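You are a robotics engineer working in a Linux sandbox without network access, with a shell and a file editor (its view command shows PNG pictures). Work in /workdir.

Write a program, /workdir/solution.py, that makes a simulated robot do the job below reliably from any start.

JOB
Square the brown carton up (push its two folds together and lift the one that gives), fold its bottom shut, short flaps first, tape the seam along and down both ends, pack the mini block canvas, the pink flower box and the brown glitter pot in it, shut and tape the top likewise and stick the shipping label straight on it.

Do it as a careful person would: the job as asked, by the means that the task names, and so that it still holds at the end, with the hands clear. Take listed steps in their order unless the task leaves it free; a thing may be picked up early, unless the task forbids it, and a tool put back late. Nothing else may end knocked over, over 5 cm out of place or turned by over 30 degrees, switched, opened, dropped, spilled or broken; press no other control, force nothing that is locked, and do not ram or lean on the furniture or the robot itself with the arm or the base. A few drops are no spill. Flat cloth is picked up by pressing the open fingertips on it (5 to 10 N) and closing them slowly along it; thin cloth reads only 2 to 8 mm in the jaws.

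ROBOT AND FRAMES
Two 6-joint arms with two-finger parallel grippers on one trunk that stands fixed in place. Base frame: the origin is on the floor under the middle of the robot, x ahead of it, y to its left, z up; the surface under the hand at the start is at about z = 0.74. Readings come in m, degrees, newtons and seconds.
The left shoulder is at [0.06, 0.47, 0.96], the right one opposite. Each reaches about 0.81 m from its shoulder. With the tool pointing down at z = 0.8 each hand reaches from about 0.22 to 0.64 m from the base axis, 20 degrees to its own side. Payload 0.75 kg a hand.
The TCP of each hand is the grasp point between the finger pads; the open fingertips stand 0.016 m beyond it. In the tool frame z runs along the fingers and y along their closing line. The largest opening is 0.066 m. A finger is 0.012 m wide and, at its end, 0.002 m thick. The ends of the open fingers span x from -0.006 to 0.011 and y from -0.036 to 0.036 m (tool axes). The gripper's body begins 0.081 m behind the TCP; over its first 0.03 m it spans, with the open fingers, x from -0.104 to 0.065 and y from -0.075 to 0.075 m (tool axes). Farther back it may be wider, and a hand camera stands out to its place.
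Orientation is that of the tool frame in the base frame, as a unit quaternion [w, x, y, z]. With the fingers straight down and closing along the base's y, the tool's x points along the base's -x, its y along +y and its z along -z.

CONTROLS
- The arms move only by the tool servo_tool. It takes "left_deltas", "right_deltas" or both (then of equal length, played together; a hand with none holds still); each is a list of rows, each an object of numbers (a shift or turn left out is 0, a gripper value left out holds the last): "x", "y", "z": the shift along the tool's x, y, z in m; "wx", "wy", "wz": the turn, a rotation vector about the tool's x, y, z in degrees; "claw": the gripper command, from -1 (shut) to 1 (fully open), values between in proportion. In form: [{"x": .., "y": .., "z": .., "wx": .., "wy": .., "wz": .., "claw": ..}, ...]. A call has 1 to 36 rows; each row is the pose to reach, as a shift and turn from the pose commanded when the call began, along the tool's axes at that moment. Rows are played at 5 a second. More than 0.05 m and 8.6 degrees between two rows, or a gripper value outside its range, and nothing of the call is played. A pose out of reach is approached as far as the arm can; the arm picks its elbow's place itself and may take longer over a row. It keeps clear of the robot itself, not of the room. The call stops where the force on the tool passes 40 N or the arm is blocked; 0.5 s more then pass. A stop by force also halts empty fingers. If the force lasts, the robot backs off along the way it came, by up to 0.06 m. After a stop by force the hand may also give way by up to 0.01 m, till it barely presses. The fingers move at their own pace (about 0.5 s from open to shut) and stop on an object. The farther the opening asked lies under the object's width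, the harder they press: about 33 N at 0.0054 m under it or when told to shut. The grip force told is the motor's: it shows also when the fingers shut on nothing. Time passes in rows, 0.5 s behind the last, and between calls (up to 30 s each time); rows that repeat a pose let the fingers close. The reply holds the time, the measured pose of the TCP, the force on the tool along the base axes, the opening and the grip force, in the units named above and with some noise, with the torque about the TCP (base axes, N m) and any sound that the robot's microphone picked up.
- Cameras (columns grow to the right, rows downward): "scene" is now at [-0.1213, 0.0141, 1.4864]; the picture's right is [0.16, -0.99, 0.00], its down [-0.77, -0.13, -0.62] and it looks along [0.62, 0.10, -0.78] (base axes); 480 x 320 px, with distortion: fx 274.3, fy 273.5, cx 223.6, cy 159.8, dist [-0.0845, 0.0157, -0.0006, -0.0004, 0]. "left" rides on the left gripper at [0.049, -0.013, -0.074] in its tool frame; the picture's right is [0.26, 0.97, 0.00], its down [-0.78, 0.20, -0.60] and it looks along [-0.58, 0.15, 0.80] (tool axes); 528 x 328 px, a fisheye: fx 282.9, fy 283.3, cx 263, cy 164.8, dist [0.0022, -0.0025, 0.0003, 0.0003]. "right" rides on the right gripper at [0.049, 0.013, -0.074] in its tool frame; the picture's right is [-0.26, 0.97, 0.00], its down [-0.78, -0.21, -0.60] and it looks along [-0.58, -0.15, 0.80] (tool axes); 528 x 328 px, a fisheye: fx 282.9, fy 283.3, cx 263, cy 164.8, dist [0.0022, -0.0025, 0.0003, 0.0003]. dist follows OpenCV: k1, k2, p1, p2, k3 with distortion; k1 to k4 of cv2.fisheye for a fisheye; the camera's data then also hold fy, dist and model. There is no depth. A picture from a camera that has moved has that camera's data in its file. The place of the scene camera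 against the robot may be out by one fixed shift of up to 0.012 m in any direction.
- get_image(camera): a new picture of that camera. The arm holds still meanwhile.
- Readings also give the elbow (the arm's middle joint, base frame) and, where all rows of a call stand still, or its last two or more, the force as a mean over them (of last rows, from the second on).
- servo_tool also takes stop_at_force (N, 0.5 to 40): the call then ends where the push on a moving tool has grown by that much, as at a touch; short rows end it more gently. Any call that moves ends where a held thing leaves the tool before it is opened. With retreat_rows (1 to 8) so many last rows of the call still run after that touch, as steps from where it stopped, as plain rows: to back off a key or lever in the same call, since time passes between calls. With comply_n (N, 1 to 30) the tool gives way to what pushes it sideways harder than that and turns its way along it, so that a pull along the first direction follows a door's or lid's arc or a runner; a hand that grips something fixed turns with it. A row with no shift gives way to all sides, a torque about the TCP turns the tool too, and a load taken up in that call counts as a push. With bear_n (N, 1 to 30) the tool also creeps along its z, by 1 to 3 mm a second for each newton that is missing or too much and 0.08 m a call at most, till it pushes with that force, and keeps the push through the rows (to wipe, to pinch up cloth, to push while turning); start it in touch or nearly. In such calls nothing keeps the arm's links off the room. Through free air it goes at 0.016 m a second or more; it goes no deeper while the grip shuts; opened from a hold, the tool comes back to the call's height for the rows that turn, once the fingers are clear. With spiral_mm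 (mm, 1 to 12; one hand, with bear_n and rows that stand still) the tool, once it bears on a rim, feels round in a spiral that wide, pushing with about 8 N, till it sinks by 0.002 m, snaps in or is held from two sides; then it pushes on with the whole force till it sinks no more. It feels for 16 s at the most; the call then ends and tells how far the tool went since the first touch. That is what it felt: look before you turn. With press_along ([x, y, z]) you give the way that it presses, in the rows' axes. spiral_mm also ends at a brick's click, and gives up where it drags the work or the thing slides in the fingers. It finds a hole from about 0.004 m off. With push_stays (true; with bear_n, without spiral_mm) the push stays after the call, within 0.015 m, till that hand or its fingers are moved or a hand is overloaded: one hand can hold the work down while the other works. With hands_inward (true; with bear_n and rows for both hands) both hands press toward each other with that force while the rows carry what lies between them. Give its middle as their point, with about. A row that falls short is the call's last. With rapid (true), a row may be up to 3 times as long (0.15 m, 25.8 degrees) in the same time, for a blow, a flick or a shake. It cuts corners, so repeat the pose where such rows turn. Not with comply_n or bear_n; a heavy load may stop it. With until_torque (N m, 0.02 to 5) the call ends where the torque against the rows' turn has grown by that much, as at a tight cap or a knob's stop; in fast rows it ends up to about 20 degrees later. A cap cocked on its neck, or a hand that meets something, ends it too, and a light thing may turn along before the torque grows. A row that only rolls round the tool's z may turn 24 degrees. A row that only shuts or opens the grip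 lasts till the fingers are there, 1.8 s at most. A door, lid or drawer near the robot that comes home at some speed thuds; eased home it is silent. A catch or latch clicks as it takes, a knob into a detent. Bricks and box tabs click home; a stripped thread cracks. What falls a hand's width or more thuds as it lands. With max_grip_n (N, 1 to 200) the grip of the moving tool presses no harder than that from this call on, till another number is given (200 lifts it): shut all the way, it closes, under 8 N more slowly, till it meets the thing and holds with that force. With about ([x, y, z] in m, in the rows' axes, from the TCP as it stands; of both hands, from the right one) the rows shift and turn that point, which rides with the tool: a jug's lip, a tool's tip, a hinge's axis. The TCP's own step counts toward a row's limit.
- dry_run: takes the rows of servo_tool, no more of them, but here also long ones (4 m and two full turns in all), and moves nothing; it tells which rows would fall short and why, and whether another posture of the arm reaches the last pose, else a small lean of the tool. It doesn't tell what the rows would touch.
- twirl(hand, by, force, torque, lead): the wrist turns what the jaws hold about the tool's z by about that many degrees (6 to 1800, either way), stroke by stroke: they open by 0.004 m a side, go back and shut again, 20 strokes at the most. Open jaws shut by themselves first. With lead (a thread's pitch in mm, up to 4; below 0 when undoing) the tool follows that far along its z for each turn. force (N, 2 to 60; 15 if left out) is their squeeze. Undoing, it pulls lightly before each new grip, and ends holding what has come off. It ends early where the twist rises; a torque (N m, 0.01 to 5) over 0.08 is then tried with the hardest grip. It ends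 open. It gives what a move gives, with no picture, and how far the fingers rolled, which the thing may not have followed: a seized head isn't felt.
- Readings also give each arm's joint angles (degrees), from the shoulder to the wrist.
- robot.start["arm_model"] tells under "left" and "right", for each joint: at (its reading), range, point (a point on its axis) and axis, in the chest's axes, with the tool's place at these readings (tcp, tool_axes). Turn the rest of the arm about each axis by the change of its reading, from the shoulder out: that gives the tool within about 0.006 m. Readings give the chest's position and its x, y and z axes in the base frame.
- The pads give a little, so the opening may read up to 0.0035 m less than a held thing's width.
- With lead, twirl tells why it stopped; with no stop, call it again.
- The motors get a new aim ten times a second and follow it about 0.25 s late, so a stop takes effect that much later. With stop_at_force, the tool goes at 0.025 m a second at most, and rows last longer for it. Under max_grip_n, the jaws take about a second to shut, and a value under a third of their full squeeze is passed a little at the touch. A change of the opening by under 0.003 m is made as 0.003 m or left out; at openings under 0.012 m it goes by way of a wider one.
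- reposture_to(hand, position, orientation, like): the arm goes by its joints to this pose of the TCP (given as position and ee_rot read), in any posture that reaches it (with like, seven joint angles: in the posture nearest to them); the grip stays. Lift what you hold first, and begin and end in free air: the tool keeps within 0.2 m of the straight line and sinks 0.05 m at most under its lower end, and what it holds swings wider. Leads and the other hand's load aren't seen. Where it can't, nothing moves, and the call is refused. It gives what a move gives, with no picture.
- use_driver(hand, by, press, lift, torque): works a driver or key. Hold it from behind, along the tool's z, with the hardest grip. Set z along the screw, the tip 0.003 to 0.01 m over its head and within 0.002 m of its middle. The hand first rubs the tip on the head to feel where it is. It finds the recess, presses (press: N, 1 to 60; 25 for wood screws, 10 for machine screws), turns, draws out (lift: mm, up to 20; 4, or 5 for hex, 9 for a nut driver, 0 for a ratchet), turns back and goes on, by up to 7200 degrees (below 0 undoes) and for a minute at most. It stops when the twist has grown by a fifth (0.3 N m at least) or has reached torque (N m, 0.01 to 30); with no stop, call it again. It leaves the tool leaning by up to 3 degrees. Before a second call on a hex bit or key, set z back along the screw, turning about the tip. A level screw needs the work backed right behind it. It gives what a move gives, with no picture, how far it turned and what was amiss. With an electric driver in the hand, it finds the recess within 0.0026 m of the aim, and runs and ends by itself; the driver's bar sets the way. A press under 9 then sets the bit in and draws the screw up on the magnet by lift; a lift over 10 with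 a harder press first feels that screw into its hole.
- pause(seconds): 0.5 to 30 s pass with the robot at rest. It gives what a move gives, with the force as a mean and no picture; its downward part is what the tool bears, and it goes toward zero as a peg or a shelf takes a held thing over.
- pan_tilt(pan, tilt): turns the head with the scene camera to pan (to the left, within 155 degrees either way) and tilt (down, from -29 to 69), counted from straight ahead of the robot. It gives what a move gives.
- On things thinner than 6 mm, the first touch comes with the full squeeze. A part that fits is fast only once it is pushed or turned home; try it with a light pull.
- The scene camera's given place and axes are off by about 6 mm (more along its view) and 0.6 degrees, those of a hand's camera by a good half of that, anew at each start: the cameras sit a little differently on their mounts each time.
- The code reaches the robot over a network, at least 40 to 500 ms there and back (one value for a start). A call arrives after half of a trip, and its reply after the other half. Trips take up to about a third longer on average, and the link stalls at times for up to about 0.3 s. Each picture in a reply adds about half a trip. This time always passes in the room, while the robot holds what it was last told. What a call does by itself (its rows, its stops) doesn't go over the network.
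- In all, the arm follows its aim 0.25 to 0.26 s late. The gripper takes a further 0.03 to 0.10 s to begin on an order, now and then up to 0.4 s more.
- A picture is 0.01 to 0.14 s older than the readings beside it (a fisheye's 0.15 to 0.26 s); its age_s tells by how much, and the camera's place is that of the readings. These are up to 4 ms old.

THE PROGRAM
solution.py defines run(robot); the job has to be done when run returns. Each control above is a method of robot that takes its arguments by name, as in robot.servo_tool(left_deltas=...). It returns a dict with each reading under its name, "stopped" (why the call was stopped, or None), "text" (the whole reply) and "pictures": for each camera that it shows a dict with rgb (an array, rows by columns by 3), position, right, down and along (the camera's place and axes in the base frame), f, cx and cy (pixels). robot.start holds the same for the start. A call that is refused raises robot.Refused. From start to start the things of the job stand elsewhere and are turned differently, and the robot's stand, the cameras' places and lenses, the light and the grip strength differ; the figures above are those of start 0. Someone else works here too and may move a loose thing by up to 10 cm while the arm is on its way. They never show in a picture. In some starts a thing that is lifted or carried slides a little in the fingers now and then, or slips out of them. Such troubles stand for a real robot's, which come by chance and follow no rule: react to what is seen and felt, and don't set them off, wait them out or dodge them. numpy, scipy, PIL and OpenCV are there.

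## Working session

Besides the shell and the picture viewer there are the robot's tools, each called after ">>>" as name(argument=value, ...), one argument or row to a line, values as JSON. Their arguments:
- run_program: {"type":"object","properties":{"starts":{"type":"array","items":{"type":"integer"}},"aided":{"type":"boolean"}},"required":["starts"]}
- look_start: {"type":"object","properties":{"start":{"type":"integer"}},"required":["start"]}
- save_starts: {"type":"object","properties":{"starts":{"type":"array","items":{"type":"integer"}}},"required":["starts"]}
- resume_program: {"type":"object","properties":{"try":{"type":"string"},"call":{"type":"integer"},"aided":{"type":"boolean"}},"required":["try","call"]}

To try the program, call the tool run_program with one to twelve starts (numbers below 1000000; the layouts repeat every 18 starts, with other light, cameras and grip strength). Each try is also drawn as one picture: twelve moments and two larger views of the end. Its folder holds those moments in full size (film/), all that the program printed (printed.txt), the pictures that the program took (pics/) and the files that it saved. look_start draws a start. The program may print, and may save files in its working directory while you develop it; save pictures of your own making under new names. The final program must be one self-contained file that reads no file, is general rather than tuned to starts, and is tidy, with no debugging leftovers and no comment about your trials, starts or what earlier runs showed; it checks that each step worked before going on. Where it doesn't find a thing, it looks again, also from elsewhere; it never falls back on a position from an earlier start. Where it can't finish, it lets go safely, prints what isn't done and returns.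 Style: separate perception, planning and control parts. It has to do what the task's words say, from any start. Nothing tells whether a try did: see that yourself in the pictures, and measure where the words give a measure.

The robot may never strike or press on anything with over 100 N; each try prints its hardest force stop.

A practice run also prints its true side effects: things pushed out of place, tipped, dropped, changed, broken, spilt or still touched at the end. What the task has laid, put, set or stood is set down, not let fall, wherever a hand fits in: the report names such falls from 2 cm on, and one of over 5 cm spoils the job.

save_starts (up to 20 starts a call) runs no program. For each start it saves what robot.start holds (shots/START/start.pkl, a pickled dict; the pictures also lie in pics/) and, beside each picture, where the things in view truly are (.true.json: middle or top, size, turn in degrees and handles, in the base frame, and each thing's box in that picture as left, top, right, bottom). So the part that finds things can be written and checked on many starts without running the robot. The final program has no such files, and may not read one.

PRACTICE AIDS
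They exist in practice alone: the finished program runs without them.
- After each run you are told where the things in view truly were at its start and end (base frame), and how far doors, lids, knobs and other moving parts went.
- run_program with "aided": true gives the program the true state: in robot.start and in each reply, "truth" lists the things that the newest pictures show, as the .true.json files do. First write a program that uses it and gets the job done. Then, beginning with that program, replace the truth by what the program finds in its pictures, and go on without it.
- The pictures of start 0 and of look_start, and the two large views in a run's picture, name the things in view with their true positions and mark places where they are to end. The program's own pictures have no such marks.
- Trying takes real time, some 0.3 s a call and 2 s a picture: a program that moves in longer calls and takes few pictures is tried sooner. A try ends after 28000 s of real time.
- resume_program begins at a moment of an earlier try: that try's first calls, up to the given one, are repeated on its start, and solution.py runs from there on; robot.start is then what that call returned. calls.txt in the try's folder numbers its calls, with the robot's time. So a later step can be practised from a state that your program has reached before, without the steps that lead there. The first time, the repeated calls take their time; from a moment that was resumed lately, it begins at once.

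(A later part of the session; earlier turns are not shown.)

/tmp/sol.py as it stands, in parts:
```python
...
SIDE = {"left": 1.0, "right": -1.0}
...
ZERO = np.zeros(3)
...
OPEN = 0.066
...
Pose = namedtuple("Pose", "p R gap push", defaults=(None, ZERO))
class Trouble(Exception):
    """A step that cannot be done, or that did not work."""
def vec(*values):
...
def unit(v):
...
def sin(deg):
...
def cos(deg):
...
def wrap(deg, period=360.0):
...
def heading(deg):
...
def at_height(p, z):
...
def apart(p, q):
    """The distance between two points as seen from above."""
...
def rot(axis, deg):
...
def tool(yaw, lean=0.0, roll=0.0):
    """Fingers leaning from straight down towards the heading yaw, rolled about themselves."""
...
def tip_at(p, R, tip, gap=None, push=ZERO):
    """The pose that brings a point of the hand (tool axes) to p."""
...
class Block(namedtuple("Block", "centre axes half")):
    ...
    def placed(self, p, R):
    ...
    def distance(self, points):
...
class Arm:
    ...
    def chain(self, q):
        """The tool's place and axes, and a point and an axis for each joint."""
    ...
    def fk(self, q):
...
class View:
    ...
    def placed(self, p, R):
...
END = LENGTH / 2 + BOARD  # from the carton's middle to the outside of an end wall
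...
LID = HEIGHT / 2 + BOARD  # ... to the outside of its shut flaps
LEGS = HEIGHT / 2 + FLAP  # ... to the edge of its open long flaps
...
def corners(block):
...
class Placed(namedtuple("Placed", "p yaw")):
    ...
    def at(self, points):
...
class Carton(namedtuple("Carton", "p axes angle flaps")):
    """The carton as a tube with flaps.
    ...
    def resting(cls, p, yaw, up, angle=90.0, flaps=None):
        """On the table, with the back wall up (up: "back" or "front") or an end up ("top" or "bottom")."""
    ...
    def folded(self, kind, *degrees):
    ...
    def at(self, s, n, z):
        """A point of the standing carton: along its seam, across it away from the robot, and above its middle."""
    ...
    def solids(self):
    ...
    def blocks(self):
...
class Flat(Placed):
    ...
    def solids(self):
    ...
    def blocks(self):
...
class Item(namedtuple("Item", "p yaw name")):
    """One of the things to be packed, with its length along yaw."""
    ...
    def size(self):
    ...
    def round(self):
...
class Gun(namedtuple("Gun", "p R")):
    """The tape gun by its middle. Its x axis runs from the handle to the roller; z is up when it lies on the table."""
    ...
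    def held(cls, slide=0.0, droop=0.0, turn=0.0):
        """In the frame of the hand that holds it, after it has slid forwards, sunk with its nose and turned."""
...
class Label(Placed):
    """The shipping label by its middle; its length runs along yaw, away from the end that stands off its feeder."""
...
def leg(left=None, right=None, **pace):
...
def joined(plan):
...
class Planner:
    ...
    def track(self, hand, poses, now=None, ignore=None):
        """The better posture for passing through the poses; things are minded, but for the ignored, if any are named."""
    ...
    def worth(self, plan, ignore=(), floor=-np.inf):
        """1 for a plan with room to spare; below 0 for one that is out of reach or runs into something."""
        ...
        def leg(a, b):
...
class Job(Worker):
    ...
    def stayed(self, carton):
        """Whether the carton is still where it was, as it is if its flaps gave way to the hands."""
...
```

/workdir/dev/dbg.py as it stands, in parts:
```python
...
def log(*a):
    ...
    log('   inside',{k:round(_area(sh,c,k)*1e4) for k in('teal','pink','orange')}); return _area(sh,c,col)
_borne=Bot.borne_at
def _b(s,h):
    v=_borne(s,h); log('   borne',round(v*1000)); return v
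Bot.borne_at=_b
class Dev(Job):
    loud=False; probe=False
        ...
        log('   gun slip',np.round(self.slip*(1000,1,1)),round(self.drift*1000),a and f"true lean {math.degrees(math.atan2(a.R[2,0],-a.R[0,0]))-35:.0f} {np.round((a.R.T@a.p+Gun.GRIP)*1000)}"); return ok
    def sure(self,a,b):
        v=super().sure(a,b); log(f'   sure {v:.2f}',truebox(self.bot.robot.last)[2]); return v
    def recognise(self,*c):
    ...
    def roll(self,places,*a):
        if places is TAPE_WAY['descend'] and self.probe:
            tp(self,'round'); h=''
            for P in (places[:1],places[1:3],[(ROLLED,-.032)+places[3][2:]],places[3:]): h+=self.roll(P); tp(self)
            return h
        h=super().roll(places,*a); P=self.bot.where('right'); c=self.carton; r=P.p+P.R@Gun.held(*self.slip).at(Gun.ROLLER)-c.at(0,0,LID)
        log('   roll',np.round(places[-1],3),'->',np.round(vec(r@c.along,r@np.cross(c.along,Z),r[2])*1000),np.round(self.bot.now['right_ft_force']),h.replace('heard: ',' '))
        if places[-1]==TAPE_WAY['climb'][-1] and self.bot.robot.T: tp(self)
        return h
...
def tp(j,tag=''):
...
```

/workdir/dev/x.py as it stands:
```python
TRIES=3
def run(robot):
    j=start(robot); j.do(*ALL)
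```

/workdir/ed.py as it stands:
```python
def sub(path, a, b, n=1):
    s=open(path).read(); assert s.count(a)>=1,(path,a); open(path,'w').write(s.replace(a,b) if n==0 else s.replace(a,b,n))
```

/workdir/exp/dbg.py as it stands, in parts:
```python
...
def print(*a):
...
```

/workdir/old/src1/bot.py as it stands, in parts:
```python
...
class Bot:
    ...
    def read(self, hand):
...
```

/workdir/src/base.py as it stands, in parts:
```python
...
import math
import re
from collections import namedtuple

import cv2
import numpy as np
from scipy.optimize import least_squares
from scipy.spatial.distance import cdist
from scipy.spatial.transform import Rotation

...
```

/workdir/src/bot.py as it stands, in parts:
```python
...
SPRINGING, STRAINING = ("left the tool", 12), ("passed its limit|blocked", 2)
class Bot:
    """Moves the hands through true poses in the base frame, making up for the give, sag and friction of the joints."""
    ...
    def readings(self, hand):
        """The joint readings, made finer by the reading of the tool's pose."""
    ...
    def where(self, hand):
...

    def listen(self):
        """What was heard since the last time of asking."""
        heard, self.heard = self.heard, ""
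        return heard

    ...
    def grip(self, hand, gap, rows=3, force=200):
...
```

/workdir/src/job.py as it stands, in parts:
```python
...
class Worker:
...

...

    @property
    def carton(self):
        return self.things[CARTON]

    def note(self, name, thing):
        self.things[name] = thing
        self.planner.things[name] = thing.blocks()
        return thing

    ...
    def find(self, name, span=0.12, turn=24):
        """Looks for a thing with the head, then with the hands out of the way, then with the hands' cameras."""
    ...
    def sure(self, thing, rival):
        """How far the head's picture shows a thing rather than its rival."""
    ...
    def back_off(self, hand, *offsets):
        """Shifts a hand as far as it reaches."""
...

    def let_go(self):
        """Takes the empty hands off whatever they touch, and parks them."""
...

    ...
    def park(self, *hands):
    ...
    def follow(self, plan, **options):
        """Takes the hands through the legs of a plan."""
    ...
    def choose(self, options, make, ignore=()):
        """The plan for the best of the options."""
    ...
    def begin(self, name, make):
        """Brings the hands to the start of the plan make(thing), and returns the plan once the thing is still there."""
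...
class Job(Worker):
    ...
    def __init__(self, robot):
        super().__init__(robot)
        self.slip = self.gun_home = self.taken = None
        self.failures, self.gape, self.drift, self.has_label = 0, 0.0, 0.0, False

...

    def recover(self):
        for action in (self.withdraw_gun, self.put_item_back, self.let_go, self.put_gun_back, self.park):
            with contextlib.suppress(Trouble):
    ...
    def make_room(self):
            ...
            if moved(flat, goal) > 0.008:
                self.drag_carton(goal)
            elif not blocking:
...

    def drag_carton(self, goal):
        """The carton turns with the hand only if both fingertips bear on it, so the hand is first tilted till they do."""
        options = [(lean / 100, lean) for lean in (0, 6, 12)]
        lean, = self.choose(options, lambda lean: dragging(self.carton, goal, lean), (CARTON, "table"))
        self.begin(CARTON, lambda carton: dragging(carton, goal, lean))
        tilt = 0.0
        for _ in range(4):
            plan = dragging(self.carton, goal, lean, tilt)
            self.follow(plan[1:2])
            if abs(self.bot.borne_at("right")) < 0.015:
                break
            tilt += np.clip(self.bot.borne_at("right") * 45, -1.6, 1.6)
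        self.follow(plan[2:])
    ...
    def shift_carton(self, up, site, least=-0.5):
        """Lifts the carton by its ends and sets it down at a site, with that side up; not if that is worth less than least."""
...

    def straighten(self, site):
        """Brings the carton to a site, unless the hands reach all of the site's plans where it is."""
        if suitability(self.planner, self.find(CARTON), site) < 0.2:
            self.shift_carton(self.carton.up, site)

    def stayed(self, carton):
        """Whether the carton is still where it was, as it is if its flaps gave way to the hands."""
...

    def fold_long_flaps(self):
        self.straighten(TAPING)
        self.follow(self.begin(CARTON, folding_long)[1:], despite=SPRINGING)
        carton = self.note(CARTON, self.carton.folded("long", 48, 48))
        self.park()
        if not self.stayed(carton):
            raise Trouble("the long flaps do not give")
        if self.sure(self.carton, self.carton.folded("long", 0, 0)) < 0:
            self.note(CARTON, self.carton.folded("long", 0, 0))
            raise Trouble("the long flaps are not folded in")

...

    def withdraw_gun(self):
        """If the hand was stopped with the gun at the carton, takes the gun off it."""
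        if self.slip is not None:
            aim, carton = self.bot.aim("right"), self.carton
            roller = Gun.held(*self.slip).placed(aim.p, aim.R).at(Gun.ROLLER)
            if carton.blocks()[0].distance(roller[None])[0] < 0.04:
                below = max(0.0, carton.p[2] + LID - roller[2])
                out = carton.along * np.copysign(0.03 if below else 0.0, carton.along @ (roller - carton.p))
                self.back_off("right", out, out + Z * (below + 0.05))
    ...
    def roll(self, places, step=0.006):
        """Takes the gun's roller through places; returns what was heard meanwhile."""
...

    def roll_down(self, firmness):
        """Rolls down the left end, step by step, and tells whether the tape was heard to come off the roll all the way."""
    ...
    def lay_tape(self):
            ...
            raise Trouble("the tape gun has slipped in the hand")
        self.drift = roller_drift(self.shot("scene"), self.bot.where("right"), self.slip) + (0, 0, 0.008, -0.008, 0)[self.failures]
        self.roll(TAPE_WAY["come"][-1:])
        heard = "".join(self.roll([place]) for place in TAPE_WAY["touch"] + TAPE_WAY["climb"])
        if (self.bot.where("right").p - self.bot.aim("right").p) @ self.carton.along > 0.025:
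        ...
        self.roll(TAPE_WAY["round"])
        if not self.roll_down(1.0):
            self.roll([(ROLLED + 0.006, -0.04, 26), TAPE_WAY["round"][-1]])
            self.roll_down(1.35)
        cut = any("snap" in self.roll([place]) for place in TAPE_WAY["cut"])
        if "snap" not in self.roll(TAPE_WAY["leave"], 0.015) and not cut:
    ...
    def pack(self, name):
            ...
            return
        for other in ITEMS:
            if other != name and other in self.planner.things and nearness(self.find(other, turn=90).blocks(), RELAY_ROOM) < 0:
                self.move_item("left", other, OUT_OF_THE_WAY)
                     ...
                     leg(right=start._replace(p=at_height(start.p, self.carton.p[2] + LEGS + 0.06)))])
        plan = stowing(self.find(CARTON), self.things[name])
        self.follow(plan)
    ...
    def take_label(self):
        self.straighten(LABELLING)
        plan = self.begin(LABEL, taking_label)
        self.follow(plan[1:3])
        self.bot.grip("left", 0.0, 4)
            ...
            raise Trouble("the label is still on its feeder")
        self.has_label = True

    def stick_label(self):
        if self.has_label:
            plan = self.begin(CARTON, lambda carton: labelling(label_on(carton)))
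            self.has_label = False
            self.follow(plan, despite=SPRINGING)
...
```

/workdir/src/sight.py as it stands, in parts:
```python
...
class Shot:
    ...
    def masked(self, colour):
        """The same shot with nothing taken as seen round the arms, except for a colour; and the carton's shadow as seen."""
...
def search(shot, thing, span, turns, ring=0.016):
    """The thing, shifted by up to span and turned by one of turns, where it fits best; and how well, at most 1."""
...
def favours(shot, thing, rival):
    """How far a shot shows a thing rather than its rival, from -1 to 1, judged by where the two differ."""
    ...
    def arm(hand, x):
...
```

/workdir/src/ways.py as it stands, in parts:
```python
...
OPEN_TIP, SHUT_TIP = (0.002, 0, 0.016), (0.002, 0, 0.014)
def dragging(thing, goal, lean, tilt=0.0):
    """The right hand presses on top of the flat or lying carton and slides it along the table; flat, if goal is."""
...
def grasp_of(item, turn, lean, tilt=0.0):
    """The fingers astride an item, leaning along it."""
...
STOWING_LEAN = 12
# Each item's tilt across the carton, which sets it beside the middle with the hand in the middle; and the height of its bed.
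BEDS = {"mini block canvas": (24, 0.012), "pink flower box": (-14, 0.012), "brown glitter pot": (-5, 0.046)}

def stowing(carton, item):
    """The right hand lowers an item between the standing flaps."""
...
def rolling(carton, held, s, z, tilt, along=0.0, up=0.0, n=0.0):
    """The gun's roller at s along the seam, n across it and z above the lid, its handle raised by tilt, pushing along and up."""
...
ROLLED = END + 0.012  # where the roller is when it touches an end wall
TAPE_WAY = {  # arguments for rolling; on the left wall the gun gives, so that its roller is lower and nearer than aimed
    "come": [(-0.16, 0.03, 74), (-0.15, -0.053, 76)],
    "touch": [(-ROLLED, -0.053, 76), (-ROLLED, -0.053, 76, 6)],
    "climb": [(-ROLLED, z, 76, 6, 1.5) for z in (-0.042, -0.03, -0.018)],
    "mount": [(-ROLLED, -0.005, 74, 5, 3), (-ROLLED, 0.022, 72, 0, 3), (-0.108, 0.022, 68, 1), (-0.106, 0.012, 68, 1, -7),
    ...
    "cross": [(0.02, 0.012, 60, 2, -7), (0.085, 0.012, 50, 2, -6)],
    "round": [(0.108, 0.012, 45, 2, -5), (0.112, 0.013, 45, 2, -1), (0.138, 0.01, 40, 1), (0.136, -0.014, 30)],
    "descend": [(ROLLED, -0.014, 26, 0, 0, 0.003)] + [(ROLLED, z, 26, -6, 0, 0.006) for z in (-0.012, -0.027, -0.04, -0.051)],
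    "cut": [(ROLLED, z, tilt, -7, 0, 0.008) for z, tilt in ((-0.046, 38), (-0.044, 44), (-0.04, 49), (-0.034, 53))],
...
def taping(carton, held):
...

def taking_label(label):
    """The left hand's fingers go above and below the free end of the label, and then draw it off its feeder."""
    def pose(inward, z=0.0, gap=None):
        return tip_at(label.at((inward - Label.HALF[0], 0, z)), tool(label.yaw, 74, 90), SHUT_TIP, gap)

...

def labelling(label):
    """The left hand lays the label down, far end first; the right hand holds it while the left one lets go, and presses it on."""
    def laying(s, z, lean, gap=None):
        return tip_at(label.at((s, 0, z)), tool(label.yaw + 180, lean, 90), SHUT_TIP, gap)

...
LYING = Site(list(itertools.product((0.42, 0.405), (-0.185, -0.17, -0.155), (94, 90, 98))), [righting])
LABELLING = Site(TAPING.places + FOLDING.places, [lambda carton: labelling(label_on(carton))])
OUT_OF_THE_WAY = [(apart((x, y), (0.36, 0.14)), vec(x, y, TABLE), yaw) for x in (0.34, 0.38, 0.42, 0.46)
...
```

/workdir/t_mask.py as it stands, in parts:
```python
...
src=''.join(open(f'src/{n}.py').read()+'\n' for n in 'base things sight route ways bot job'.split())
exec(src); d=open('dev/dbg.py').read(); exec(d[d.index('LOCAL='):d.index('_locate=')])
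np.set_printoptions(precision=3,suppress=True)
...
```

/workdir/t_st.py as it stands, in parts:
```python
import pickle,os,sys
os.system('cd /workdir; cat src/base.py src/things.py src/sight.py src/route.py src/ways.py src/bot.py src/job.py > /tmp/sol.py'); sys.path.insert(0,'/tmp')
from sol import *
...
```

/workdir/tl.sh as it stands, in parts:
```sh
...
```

```bash
cd /workdir && cat > e.py <<'E'
from ed import sub
import re
W='src/ways.py'; J='src/job.py'; B='src/bot.py'; D='dev/dbg.py'
def func(path,name,new,indent=''):
    s=open(path).read(); m=re.search(rf'^{indent}def {name}\(.*?(?=^\n+(?:{indent}\S|\S)|\Z)',s,re.S|re.M); assert m,name
    open(path,'w').write(s[:m.start()]+new+s[m.end():])
func(W,'dragging','''def dragging(thing, goal, lean, spots):
    """Hands press on the flat or lying carton, at spots along it, and slide it over the table; flat, if goal is."""
    high, top = (np.vstack(place.solids())[:, 2].max() for place in (thing, goal))

    def pose(hand, place, z, force=0.0):
        start, p, end = (at_height(at.p + heading(at.yaw) * spots[hand], z) for at in (thing, place, goal))
        return tip_at(p, tool(place.yaw - 115 - 35 * SIDE[hand], lean), OPEN_TIP, OPEN, force * (0.3 * unit(end - start) - Z))

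    def hands(*stops, **pace):
        return leg(**{hand: [pose(hand, *stop) for stop in stops] for hand in spots}, **pace)

    return [hands((thing, high + 0.06)), hands((thing, top + 0.005), (thing, top - 0.004, 5), step=0.012),
            hands((goal, top - 0.004, 5), step=0.01, hold=1), hands((goal, top + 0.01), (goal, top + 0.1), step=0.02)]
''')
func(J,'drag_carton','''    def drag_carton(self, goal):
        """One hand hardly turns the carton as it slides it, so for a turn both take part if they can."""
        turn = abs(wrap(goal.yaw - self.carton.yaw))
        options = [(lean / 100 + 0.5 * (turn > 12), lean, {"right": 0.0}) for lean in (0, 6, 12)]
        if turn > 12 and isinstance(self.carton, Flat):
            options += [(0, 12, {"left": spot, "right": spot - 0.23}) for spot in (0.13, 0.155)]
        how = self.choose(options, lambda *how: dragging(self.carton, goal, *how), (CARTON, "table"))
        self.follow(self.begin(CARTON, lambda carton: dragging(carton, goal, *how))[1:])
        self.note(CARTON, goal)
        self.park()
        self.find(CARTON)
''','    ')
func(B,'borne_at','','    '); sub(B,'\n\n\n    def listen','\n\n    def listen')
sub(D,"_borne=Bot.borne_at\ndef _b(s,h):\n    v=_borne(s,h); log('   borne',round(v*1000)); return v\nBot.borne_at=_b\n","")
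sub(W,'"brown glitter pot": (-5, 0.046)','"brown glitter pot": (-14, 0.044)')
func(W,'stowing','''def stowing(carton, item, aside=0.0):
    """The right hand lowers an item between the standing flaps.

    The hand's rail only just fits between them, so the hand sways to bring first its lower end in and then the other one.
    """
    tilt, bed = BEDS[item.name]
    R, across = rot(carton.along, tilt) @ tool(carton.yaw, STOWING_LEAN), np.cross(carton.along, Z)
    rest = bed + (grasp_of(item, 0, 0).p - item.p)[2] * cos(tilt) + item.size[1] / 2 * sin(abs(tilt)) - LID
    first, second = (LEGS + 0.006 - 0.075 * (cos(tilt) + end * sin(abs(tilt))) for end in (-1, 1))

    def pose(z, sway=0.0):
        return Pose(carton.at(-0.004, 0.0875 * R[:, 2] @ across + sway * np.sign(tilt) + aside, z), R)

    return [leg(right=pose(LEGS + 0.06, 0.004), hold=2),
            leg(right=[pose(LEGS + 0.025, 0.004), pose(first + 0.012, -0.007), pose(first - 0.01, -0.007),
                       pose(second + 0.012, 0.009), pose(second - 0.01, 0.009)], step=0.007),
            leg(right=pose(rest + 0.012), step=0.01), leg(right=pose(rest), step=0.005, hold=2)]
''')
sub(J,'plan = stowing(self.find(CARTON), self.things[name])','plan = stowing(self.find(CARTON), self.things[name], self.aside)')
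sub(J,' + (0, 0, 0.008, -0.008, 0)[self.failures]',' + self.aside')
sub(J,'''    def recover(self):
        for action in (self.withdraw_gun, self.put''','''    @property
    def aside(self):
        """Once a step has failed twice, it is aimed a little to either side."""
        return (0, 0, 0.007, -0.007, 0)[self.failures]

    def recover(self):
        for action in (self.withdraw_gun, self.lift_out, self.put''')
sub(J,'''    def let_go(self):''','''    def lift_out(self):
        """If the right hand reaches down into the carton, takes it straight up out of it."""
        aim, box = self.bot.aim("right"), self.carton.blocks()[0]
        if aim.R[2, 2] < -0.85 and box.distance(aim.p[None])[0] < 0:
            if not len(self.planner.load["right"]):
                self.bot.grip("right", OPEN)
            self.back_off("right", Z * (corners(box)[:, 2].max() + 0.06 - aim.p[2]))

    def let_go(self):''')
func(J,'straighten','''    def straighten(self, site):
        """Brings the carton to a site, unless it is near there and the hands reach all of the site's plans where it is."""
        carton = self.find(CARTON)
        if min(apart(carton.p, place) for place in site.places) > 0.04 or suitability(self.planner, carton, site) < 0.2:
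            self.shift_carton(carton.up, site)
''','    ')
sub(W,'LABELLING = Site(','PACKING = Site(FOLDING.places, [lambda carton, name=name: stowing(carton, Item(ZERO, 0, name)) for name in ITEMS[:2]])\nLABELLING = Site(')
sub(J,'''            return
        for other in ITEMS:''','''            return
        self.straighten(PACKING)
        for other in ITEMS:''')
func(J,'fold_long_flaps','''    def fold_long_flaps(self):
        self.straighten(TAPING)
        self.follow(self.begin(CARTON, folding_long)[1:], despite=SPRINGING)
        self.note(CARTON, self.carton.folded("long", 48, 48))
        self.park()
        carton = self.find(CARTON)
        if self.sure(carton, carton.folded("long", 0, 48), carton.folded("long", 48, 0)) < 0:
            self.note(CARTON, carton.folded("long", 0, 0))
            raise Trouble("the long flaps are not folded in")
''','    ')
func(J,'sure','''    def sure(self, thing, *rivals):
        """How far the head's picture shows a thing rather than any of its rivals."""
        shot = self.shot("scene").masked(thing.colour)
        return min(favours(shot, thing, rival) for rival in rivals)
''','    ')
sub(D,"def sure(self,a,b):\n        v=super().sure(a,b)","def sure(self,*a):\n        v=super().sure(*a)")
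# tape
sub(W,'''(0.138, 0.01, 40, 1), (0.136, -0.014, 30)],
    "descend": [(ROLLED, -0.014, 26, 0, 0, 0.003)] + [(ROLLED, z, 26, -6, 0, 0.006) for z in (-0.012, -0.027, -0.04, -0.051)],''',
'''(0.138, 0.01, 40, 1)],
    "meet": [(0.136, -0.017, 30), (ROLLED, -0.017, 26, 0, 0, 0.003), (ROLLED, -0.017, 26, -6, 0, 0.006)],
    "descend": [(ROLLED, z, 26, -6, 0, 0.006) for z in (-0.022, -0.032, -0.042, -0.052)],''')
func(J,'roll_down','''    def roller(self):
        """How far along the seam and above the lid the gun's roller is, going by the arm's readings."""
        pose = self.bot.where("right")
        p = Gun.held(*self.slip).placed(pose.p, pose.R).at(Gun.ROLLER) - self.carton.at(0, 0, LID)
        return p @ self.carton.along, p[2]

    def roll_on_wall(self, places, slack, most):
        """Rolls along an end wall step by step. Where the gun gives by more than slack, the hand follows up to keep its push."""
        heard = ""
        for s, *rest in places:
            given = np.clip(ROLLED - abs(self.roller()[0]) - slack, 0, most)
            heard += self.roll([(s - np.copysign(given, s), *rest)])
        return heard

    def roll_down(self):
        """Rolls down the left end; again if too little tape was heard to come off, and from lower if the roller hung on the edge."""
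        lower = 0.0
        for again in range(3):
            if again:
                self.roll([(ROLLED + 0.008, self.roller()[1], 26)])
            heard = self.roll([(s, z - lower, *rest) for s, z, *rest in TAPE_WAY["meet"]])
            heard += self.roll_on_wall(TAPE_WAY["descend"][bool(lower):], 0.006, 0.016)
            if self.roller()[1] > -0.033:
                lower += 0.007
            elif again or heard.count("rip") >= 3:
                return
''','    ')
sub(J,'''heard = "".join(self.roll([place]) for place in TAPE_WAY["touch"] + TAPE_WAY["climb"])''','''heard = self.roll_on_wall(TAPE_WAY["touch"] + TAPE_WAY["climb"], 0.008, 0.008)''')
sub(W,'''"touch": [(-ROLLED, -0.053, 76), (-ROLLED, -0.053, 76, 6)],''','''"touch": [(-ROLLED, -0.054, 76), (-ROLLED, -0.054, 76, 6), (-ROLLED, -0.053, 76, 6)],''')
sub(J,'''        if not self.roll_down(1.0):
            self.roll([(ROLLED + 0.006, -0.04, 26), TAPE_WAY["round"][-1]])
            self.roll_down(1.35)
        cut = any("snap" in self.roll([place]) for place in TAPE_WAY["cut"])''','''        self.roll_down()
        cut = any("snap" in self.roll_on_wall([place], 0.016, 0.008) for place in TAPE_WAY["cut"])''')
func(J,'withdraw_gun','''    def withdraw_gun(self):
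        """If the hand was stopped with the gun at the carton, takes the gun off it."""
        if self.slip is not None:
            s, z = self.roller()
            if abs(s) < END + 0.04 and -0.08 < z < 0.04:
                out = self.carton.along * np.copysign(0.03 * (z < 0), s)
                self.back_off("right", out, out + Z * (max(0.0, -z) + 0.05))
''','    ')
# label
sub(W,'''def taking_label(label):
    """The left hand's fingers go above and below the free end of the label, and then draw it off its feeder."""''','''def taking_label(label, skew):
    """The left hand's fingers go above and below the free end of the label, at skew to it, and then draw it off its feeder."""''')
sub(W,'tool(label.yaw, 74, 90)','tool(label.yaw + skew, 74, 90)')
sub(W,'def labelling(label):','def labelling(label, skew=0):')
sub(W,'tool(label.yaw + 180, lean, 90)','tool(label.yaw + 180 + skew, lean, 90)')
sub(J,'''        plan = self.begin(LABEL, taking_label)
''','''        label = self.find(LABEL)
        skew, = self.choose([(abs(skew) / 50, skew) for skew in (0, -8, -15, -22, 10)], lambda skew: taking_label(label, skew), (LABEL,))
        plan = self.begin(LABEL, lambda label: taking_label(label, skew))
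''')
sub(J,'self.has_label = True','self.label_skew = skew')
sub(J,'''        if self.has_label:
            plan = self.begin(CARTON, lambda carton: labelling(label_on(carton)))
            self.has_label = False''','''        if self.label_skew is not None:
            plan = self.begin(CARTON, lambda carton: labelling(label_on(carton), self.label_skew))
            self.label_skew = None''')
sub(J,'self.slip = self.gun_home = self.taken = None','self.slip = self.gun_home = self.taken = self.label_skew = None')
sub(J,'self.failures, self.gape, self.drift, self.has_label = 0, 0.0, 0.0, False','self.failures, self.gape, self.drift = 0, 0.0, 0.0')
sub(D,"""        if places is TAPE_WAY['descend'] and self.probe:
            tp(self,'round'); h=''
            for P in (places[:1],places[1:3],[(ROLLED,-.032)+places[3][2:]],places[3:]): h+=self.roll(P); tp(self)
            return h
""","")
sub(D,"if places[-1]==TAPE_WAY['climb'][-1] and self.bot.robot.T: tp(self)","if (places[-1][1:4] in ((-.018,76,6),(-.052,26,-6)) or places[0][0]==.136) and self.bot.robot.T: tp(self)")
open('ed.py','a').write('''
import re
def func(path,name,new,indent=''):
    s=open(path).read(); m=re.search(rf'^{indent}def {name}\\(.*?(?=^\\n+(?:{indent}\\S|\\S)|\\Z)',s,re.S|re.M); assert m,name
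    open(path,'w').write(s[:m.start()]+new+s[m.end():])
W='src/ways.py'; J='src/job.py'; B='src/bot.py'; D='dev/dbg.py'; S='src/sight.py'
''')
E
cp -r src old/src108; python3 e.py && ./mk.sh dev/dbg.py dev/x.py && cat > t_x.py <<'E'
from t_st import *
import tt
W,pl=load('108_start12','take_label'); c=W[CARTON]; H=Gun.held(); arm=pl.arms['right']
pose=rolling(c,H,*TAPE_WAY['descend'][1]); q=min(pl.track('right',joined(taping(c,H))['right']).joints,key=lambda q:np.linalg.norm(arm.fk(q)[0]-pose.p))
p,R,pts,ax=arm.chain(q); J=np.cross(ax,p+R@H.at(Gun.ROLLER)-pts); F=np.array([c.along,np.cross(c.along,Z),Z]); print((F@J.T@np.diag(np.radians(Bot.GIVE))@J@F.T*1000).round(1).tolist())
f=lambda v:' '.join(f'{x:.1f}' for x in v)
for k in range(18):
    l=tt.truths(k).get('shipping label')
    if l: L=Label(vec(*l['centre']),l['yaw']+90); print(k,f([pl.worth(taking_label(L,s),(LABEL,)) for s in (0,-8,-15,-22,10)]),end=' | ')
print()
for yaw in (108,112,116): print(yaw,f([pl.worth(labelling(label_on(Carton.resting(c.p,yaw,'top',90,c.flaps)),s),(CARTON,)) for s in (0,-8,-15,-22,10)]))
for run in ('108_start12','108_start15','108_start4','108_start16'):
    W,pl=load(run,'pack_canvas'); print(round(suitability(pl,W[CARTON],PACKING),2),end=' ')
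E
python3 t_x.py; diff <(grep -c "def " old/src108/job.py) <(grep -c "def " src/job.py)
```

```text
[[4.4, -0.3, -1.3], [-0.3, 2.8, 0.3], [-1.3, 0.3, 3.7]]
0 0.6 0.6 0.7 0.7 0.6 | 1 -2.2 -1.0 0.2 1.0 -1.3 | 2 1.0 1.0 1.0 1.0 1.0 | 3 0.9 0.9 1.0 0.8 1.0 | 4 1.0 1.0 1.0 1.0 -0.6 | 5 1.0 1.0 1.0 1.0 1.0 | 6 1.0 1.0 1.0 1.0 1.0 | 7 1.0 1.0 1.0 1.0 1.0 | 8 -1.0 -0.2 1.0 1.0 -1.2 | 9 1.0 1.0 1.0 1.0 1.0 | 10 1.0 1.0 1.0 1.0 1.0 | 11 0.9 0.9 1.0 0.8 1.0 | 12 -1.6 -1.6 -1.8 -0.4 -9.2 | 13 0.9 0.9 1.0 0.8 1.0 | 14 1.0 1.0 1.0 1.0 1.0 | 15 1.0 1.0 1.0 1.0 1.0 | 16 1.0 1.0 1.0 1.0 -0.5 | 17 1.0 1.0 1.0 1.0 1.0 | 
108 1.0 1.0 1.0 1.0 1.0
112 1.0 1.0 1.0 1.0 1.0
116 1.0 1.0 1.0 1.0 1.0
1.0 1.0 1.0 1.0 1c1
< 61
---
> 65
```

```bash
cd /workdir && cat > t_x.py <<'E'
from t_hh import *
import tt
W,pl=load('108_start12','take_label'); c=W[CARTON]
for k in (12,1):
    l=tt.truths(k).get('shipping label'); L=Label(vec(*l['centre']),l['yaw']+90)
    for s in (-22,-30,-38): print(k,L.p[:2],L.yaw,s,why(pl,taking_label(L,s),(LABEL,)))
for s in (-30,-38): print(s,why(pl,labelling(label_on(c),s),(CARTON,)),scan(labelling(label_on(c),s))[:50])
E
python3 t_x.py; cat > t_x2.py <<'E'
from t_mask import *
import glob
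o=''
for run in [f.split('/')[1] for f in sorted(glob.glob('runs/10[78]_start*'))]:
    log=open(f'runs/{run}/log.txt').read().split('\n'); want=[]; on=False
    for l in log:
        if l.startswith('=='): on='fold_long' in l
        m=re.search(r'see n=(\d+) carton .* f[Bt]f=[45]\d',l)
        if on and m: want.append((int(m[1]),bool(re.search(r' b[Bt]f=[45]\d',l))))
    want=dict(want[:1]+want[-1:])
    if not want: continue
    for item in spots(run):
        n=item[0]
        if n in want:
            sh=[x for x in item if isinstance(x,Shot)][0]; c=[x for x in item if isinstance(x,Carton)][-1].folded('long',48,48); sh=sh.masked('card')
            o+=f" | {run[2:].replace('_start','/')} {int(want[n])} {favours(sh,c,c.folded('long',0,48)):.2f} {favours(sh,c,c.folded('long',48,0)):.2f}"
print(o)
E
sed -n 1,25p t_mask.py | cut -c1-200; python3 t_x2.py
```

```text
12 [0.627 0.058] 14.0 -22  | l m12 j1=58@0.28 c-5 carton@0.50
12 [0.627 0.058] 14.0 -30  | l m14 j1=55@0.28 c11 carton@0.44
12 [0.627 0.058] 14.0 -38  | l m16 j1=54@0.28 c27 table@0.22
1 [0.556 0.093] 21.0 -22  | l m18 j1=52@0.28 c19 carton@0.28
1 [0.556 0.093] 21.0 -30  | l m21 j1=49@0.28 c27 table@0.28
1 [0.556 0.093] 21.0 -38  | l m23 j1=47@0.28 c27 table@0.28
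-30  | l m18 j1=52@0.32 c66 atform@0.55 | r m39 j4=75@0.98 c116 table@0.14  0.0:138 1.0:143 2.0:111 3.1:74 4.0:74 5.0:189 6.0
-38  | l m13 j1=56@0.32 c73 atform@0.55 | r m39 j4=75@0.98 c116 table@0.14  0.0:134 1.0:140 2.0:111 3.1:73 4.0:73 5.0:185 6.0
"""re-runs every scene 'spot' of runs offline with the present code"""
import pickle,glob,os,sys,subprocess
src=''.join(open(f'src/{n}.py').read()+'\n' for n in 'base things sight route ways bot job'.split())
exec(src); d=open('dev/dbg.py').read(); exec(d[d.index('LOCAL='):d.index('_locate=')])
np.set_printoptions(precision=3,suppress=True)
def spots(run):
    st=pickle.load(open(f'runs/{run}/state_square.pkl','rb')); f=open(f'runs/{run}/rec.pkl','rb'); n=0; now={}
    pl=Planner({h:Arm(h,e) for h,e in st['arms'].items()})
    while True:
        try: name,k,o=pickle.load(f)
        except Exception: return
        if name=='note':
            if o[0]=='spot' and cam=='scene' and n>st['n']:
                arms=[pl.body(h,vec(*now[h+'_joint angles'])[[0,1,3,4,5,6]]+pl.arms[h].offset,now[h+'_finger_gap']) for h in HANDS]
                yield n,o[1],Shot(View(pic).moved(st['vars']['head']),st['vars']['table']['scene'],arms),globals()[o[2]](*o[3]),globals()[o[2]](*o[4]),o[5],T
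            continue
        n+=name!='start'; now.update(o)
        if name=='get_image': cam=k['camera']; pic=o['pictures'][cam]; T={t['name']:t for t in o.get('truth') or []}
if __name__=='__main__':
  for run in sys.argv[1:]:
    c=0
    for n,name,sh,old,was,sc,T in spots(run):
        t,s=locate(sh,old,.12,90 if name in ITEMS else 24); c+=1
        if moved(t,was)>.003 and not(name in ITEMS and apart(t.p,was.p)<.003) or abs(s-sc)>.08: print(run,n,name[-6:],f'{sc:.2f}',against(T,name,was)[:26],'->',f'{s:.2f}',against(T,name,t)[:26])
    print(run,c)
 | 7/10 1 0.53 0.45 | 7/10 1 0.57 0.89 | 7/12 1 0.73 0.34 | 7/14 1 0.55 -0.10 | 7/14 1 0.68 0.91 | 7/4 0 -0.73 0.37 | 7/4 0 -0.83 0.26 | 7/5 1 0.68 0.14 | 7/5 1 0.59 0.68 | 8/11 1 0.59 0.54 | 8/11 1 0.70 0.75 | 8/12 1 0.69 0.59 | 8/12 1 0.69 0.91 | 8/15 1 0.45 0.66 | 8/16 1 0.66 0.65 | 8/16 1 0.66 0.89 | 8/4 1 0.74 0.43 | 8/4 1 0.68 0.91
```

```bash
cd /workdir && cat > e.py <<'E'
from ed import *
sub(J,'''        skew, = self.choose([(abs(skew) / 50, skew) for skew in (0, -8, -15, -22, 10)], lambda skew: taking_label(label, skew), (LABEL,))
''','''        skew, = self.choose([(k / 10, -7.5 * k) for k in range(6)], lambda skew: taking_label(label, skew), (LABEL,))
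''')
sub(J,'''        self.note(CARTON, self.carton.folded("long", 48, 48))
        self.park()
        carton = self.find(CARTON)
        if self.sure(carton, carton.folded("long", 0, 48), carton.folded("long", 48, 0)) < 0:
            self.note(CARTON, carton.folded("long", 0, 0))''','''        carton = self.note(CARTON, self.carton.folded("long", 48, 48))
        self.park()
        if not self.stayed(carton) or self.sure(self.carton, self.carton.folded("long", 0, 48), self.carton.folded("long", 0, 0)) < 0:
            self.note(CARTON, self.carton.folded("long", 0, 0))''')
E
python3 e.py; ./mk.sh dev/dbg.py dev/x.py && python3 -c "import solution" && sed -i 's/v,_=s.planner.best(.*; s.note(CARTON,g)/v=max(s.planner.worth(dragging(s.carton,g,12,{"left":a,"right":a-.23}),(CARTON,"table")) for a in (.13,.155)); s.note(CARTON,g)/' t_room.py && python3 t_room.py 8 14 15 16
```

```text
8  vas>46,24 pot>34,28 D41,-15,86 sq1.0 11s
14  pot>34,20 D39,-17,86(-6.2) sq1.0 9s
15  vas>42,20 D41,-19,86 sq1.0 12s
16  vas>46,24 pot>34,32 D39,-21,86(-4.3) sq1.0 10s
```

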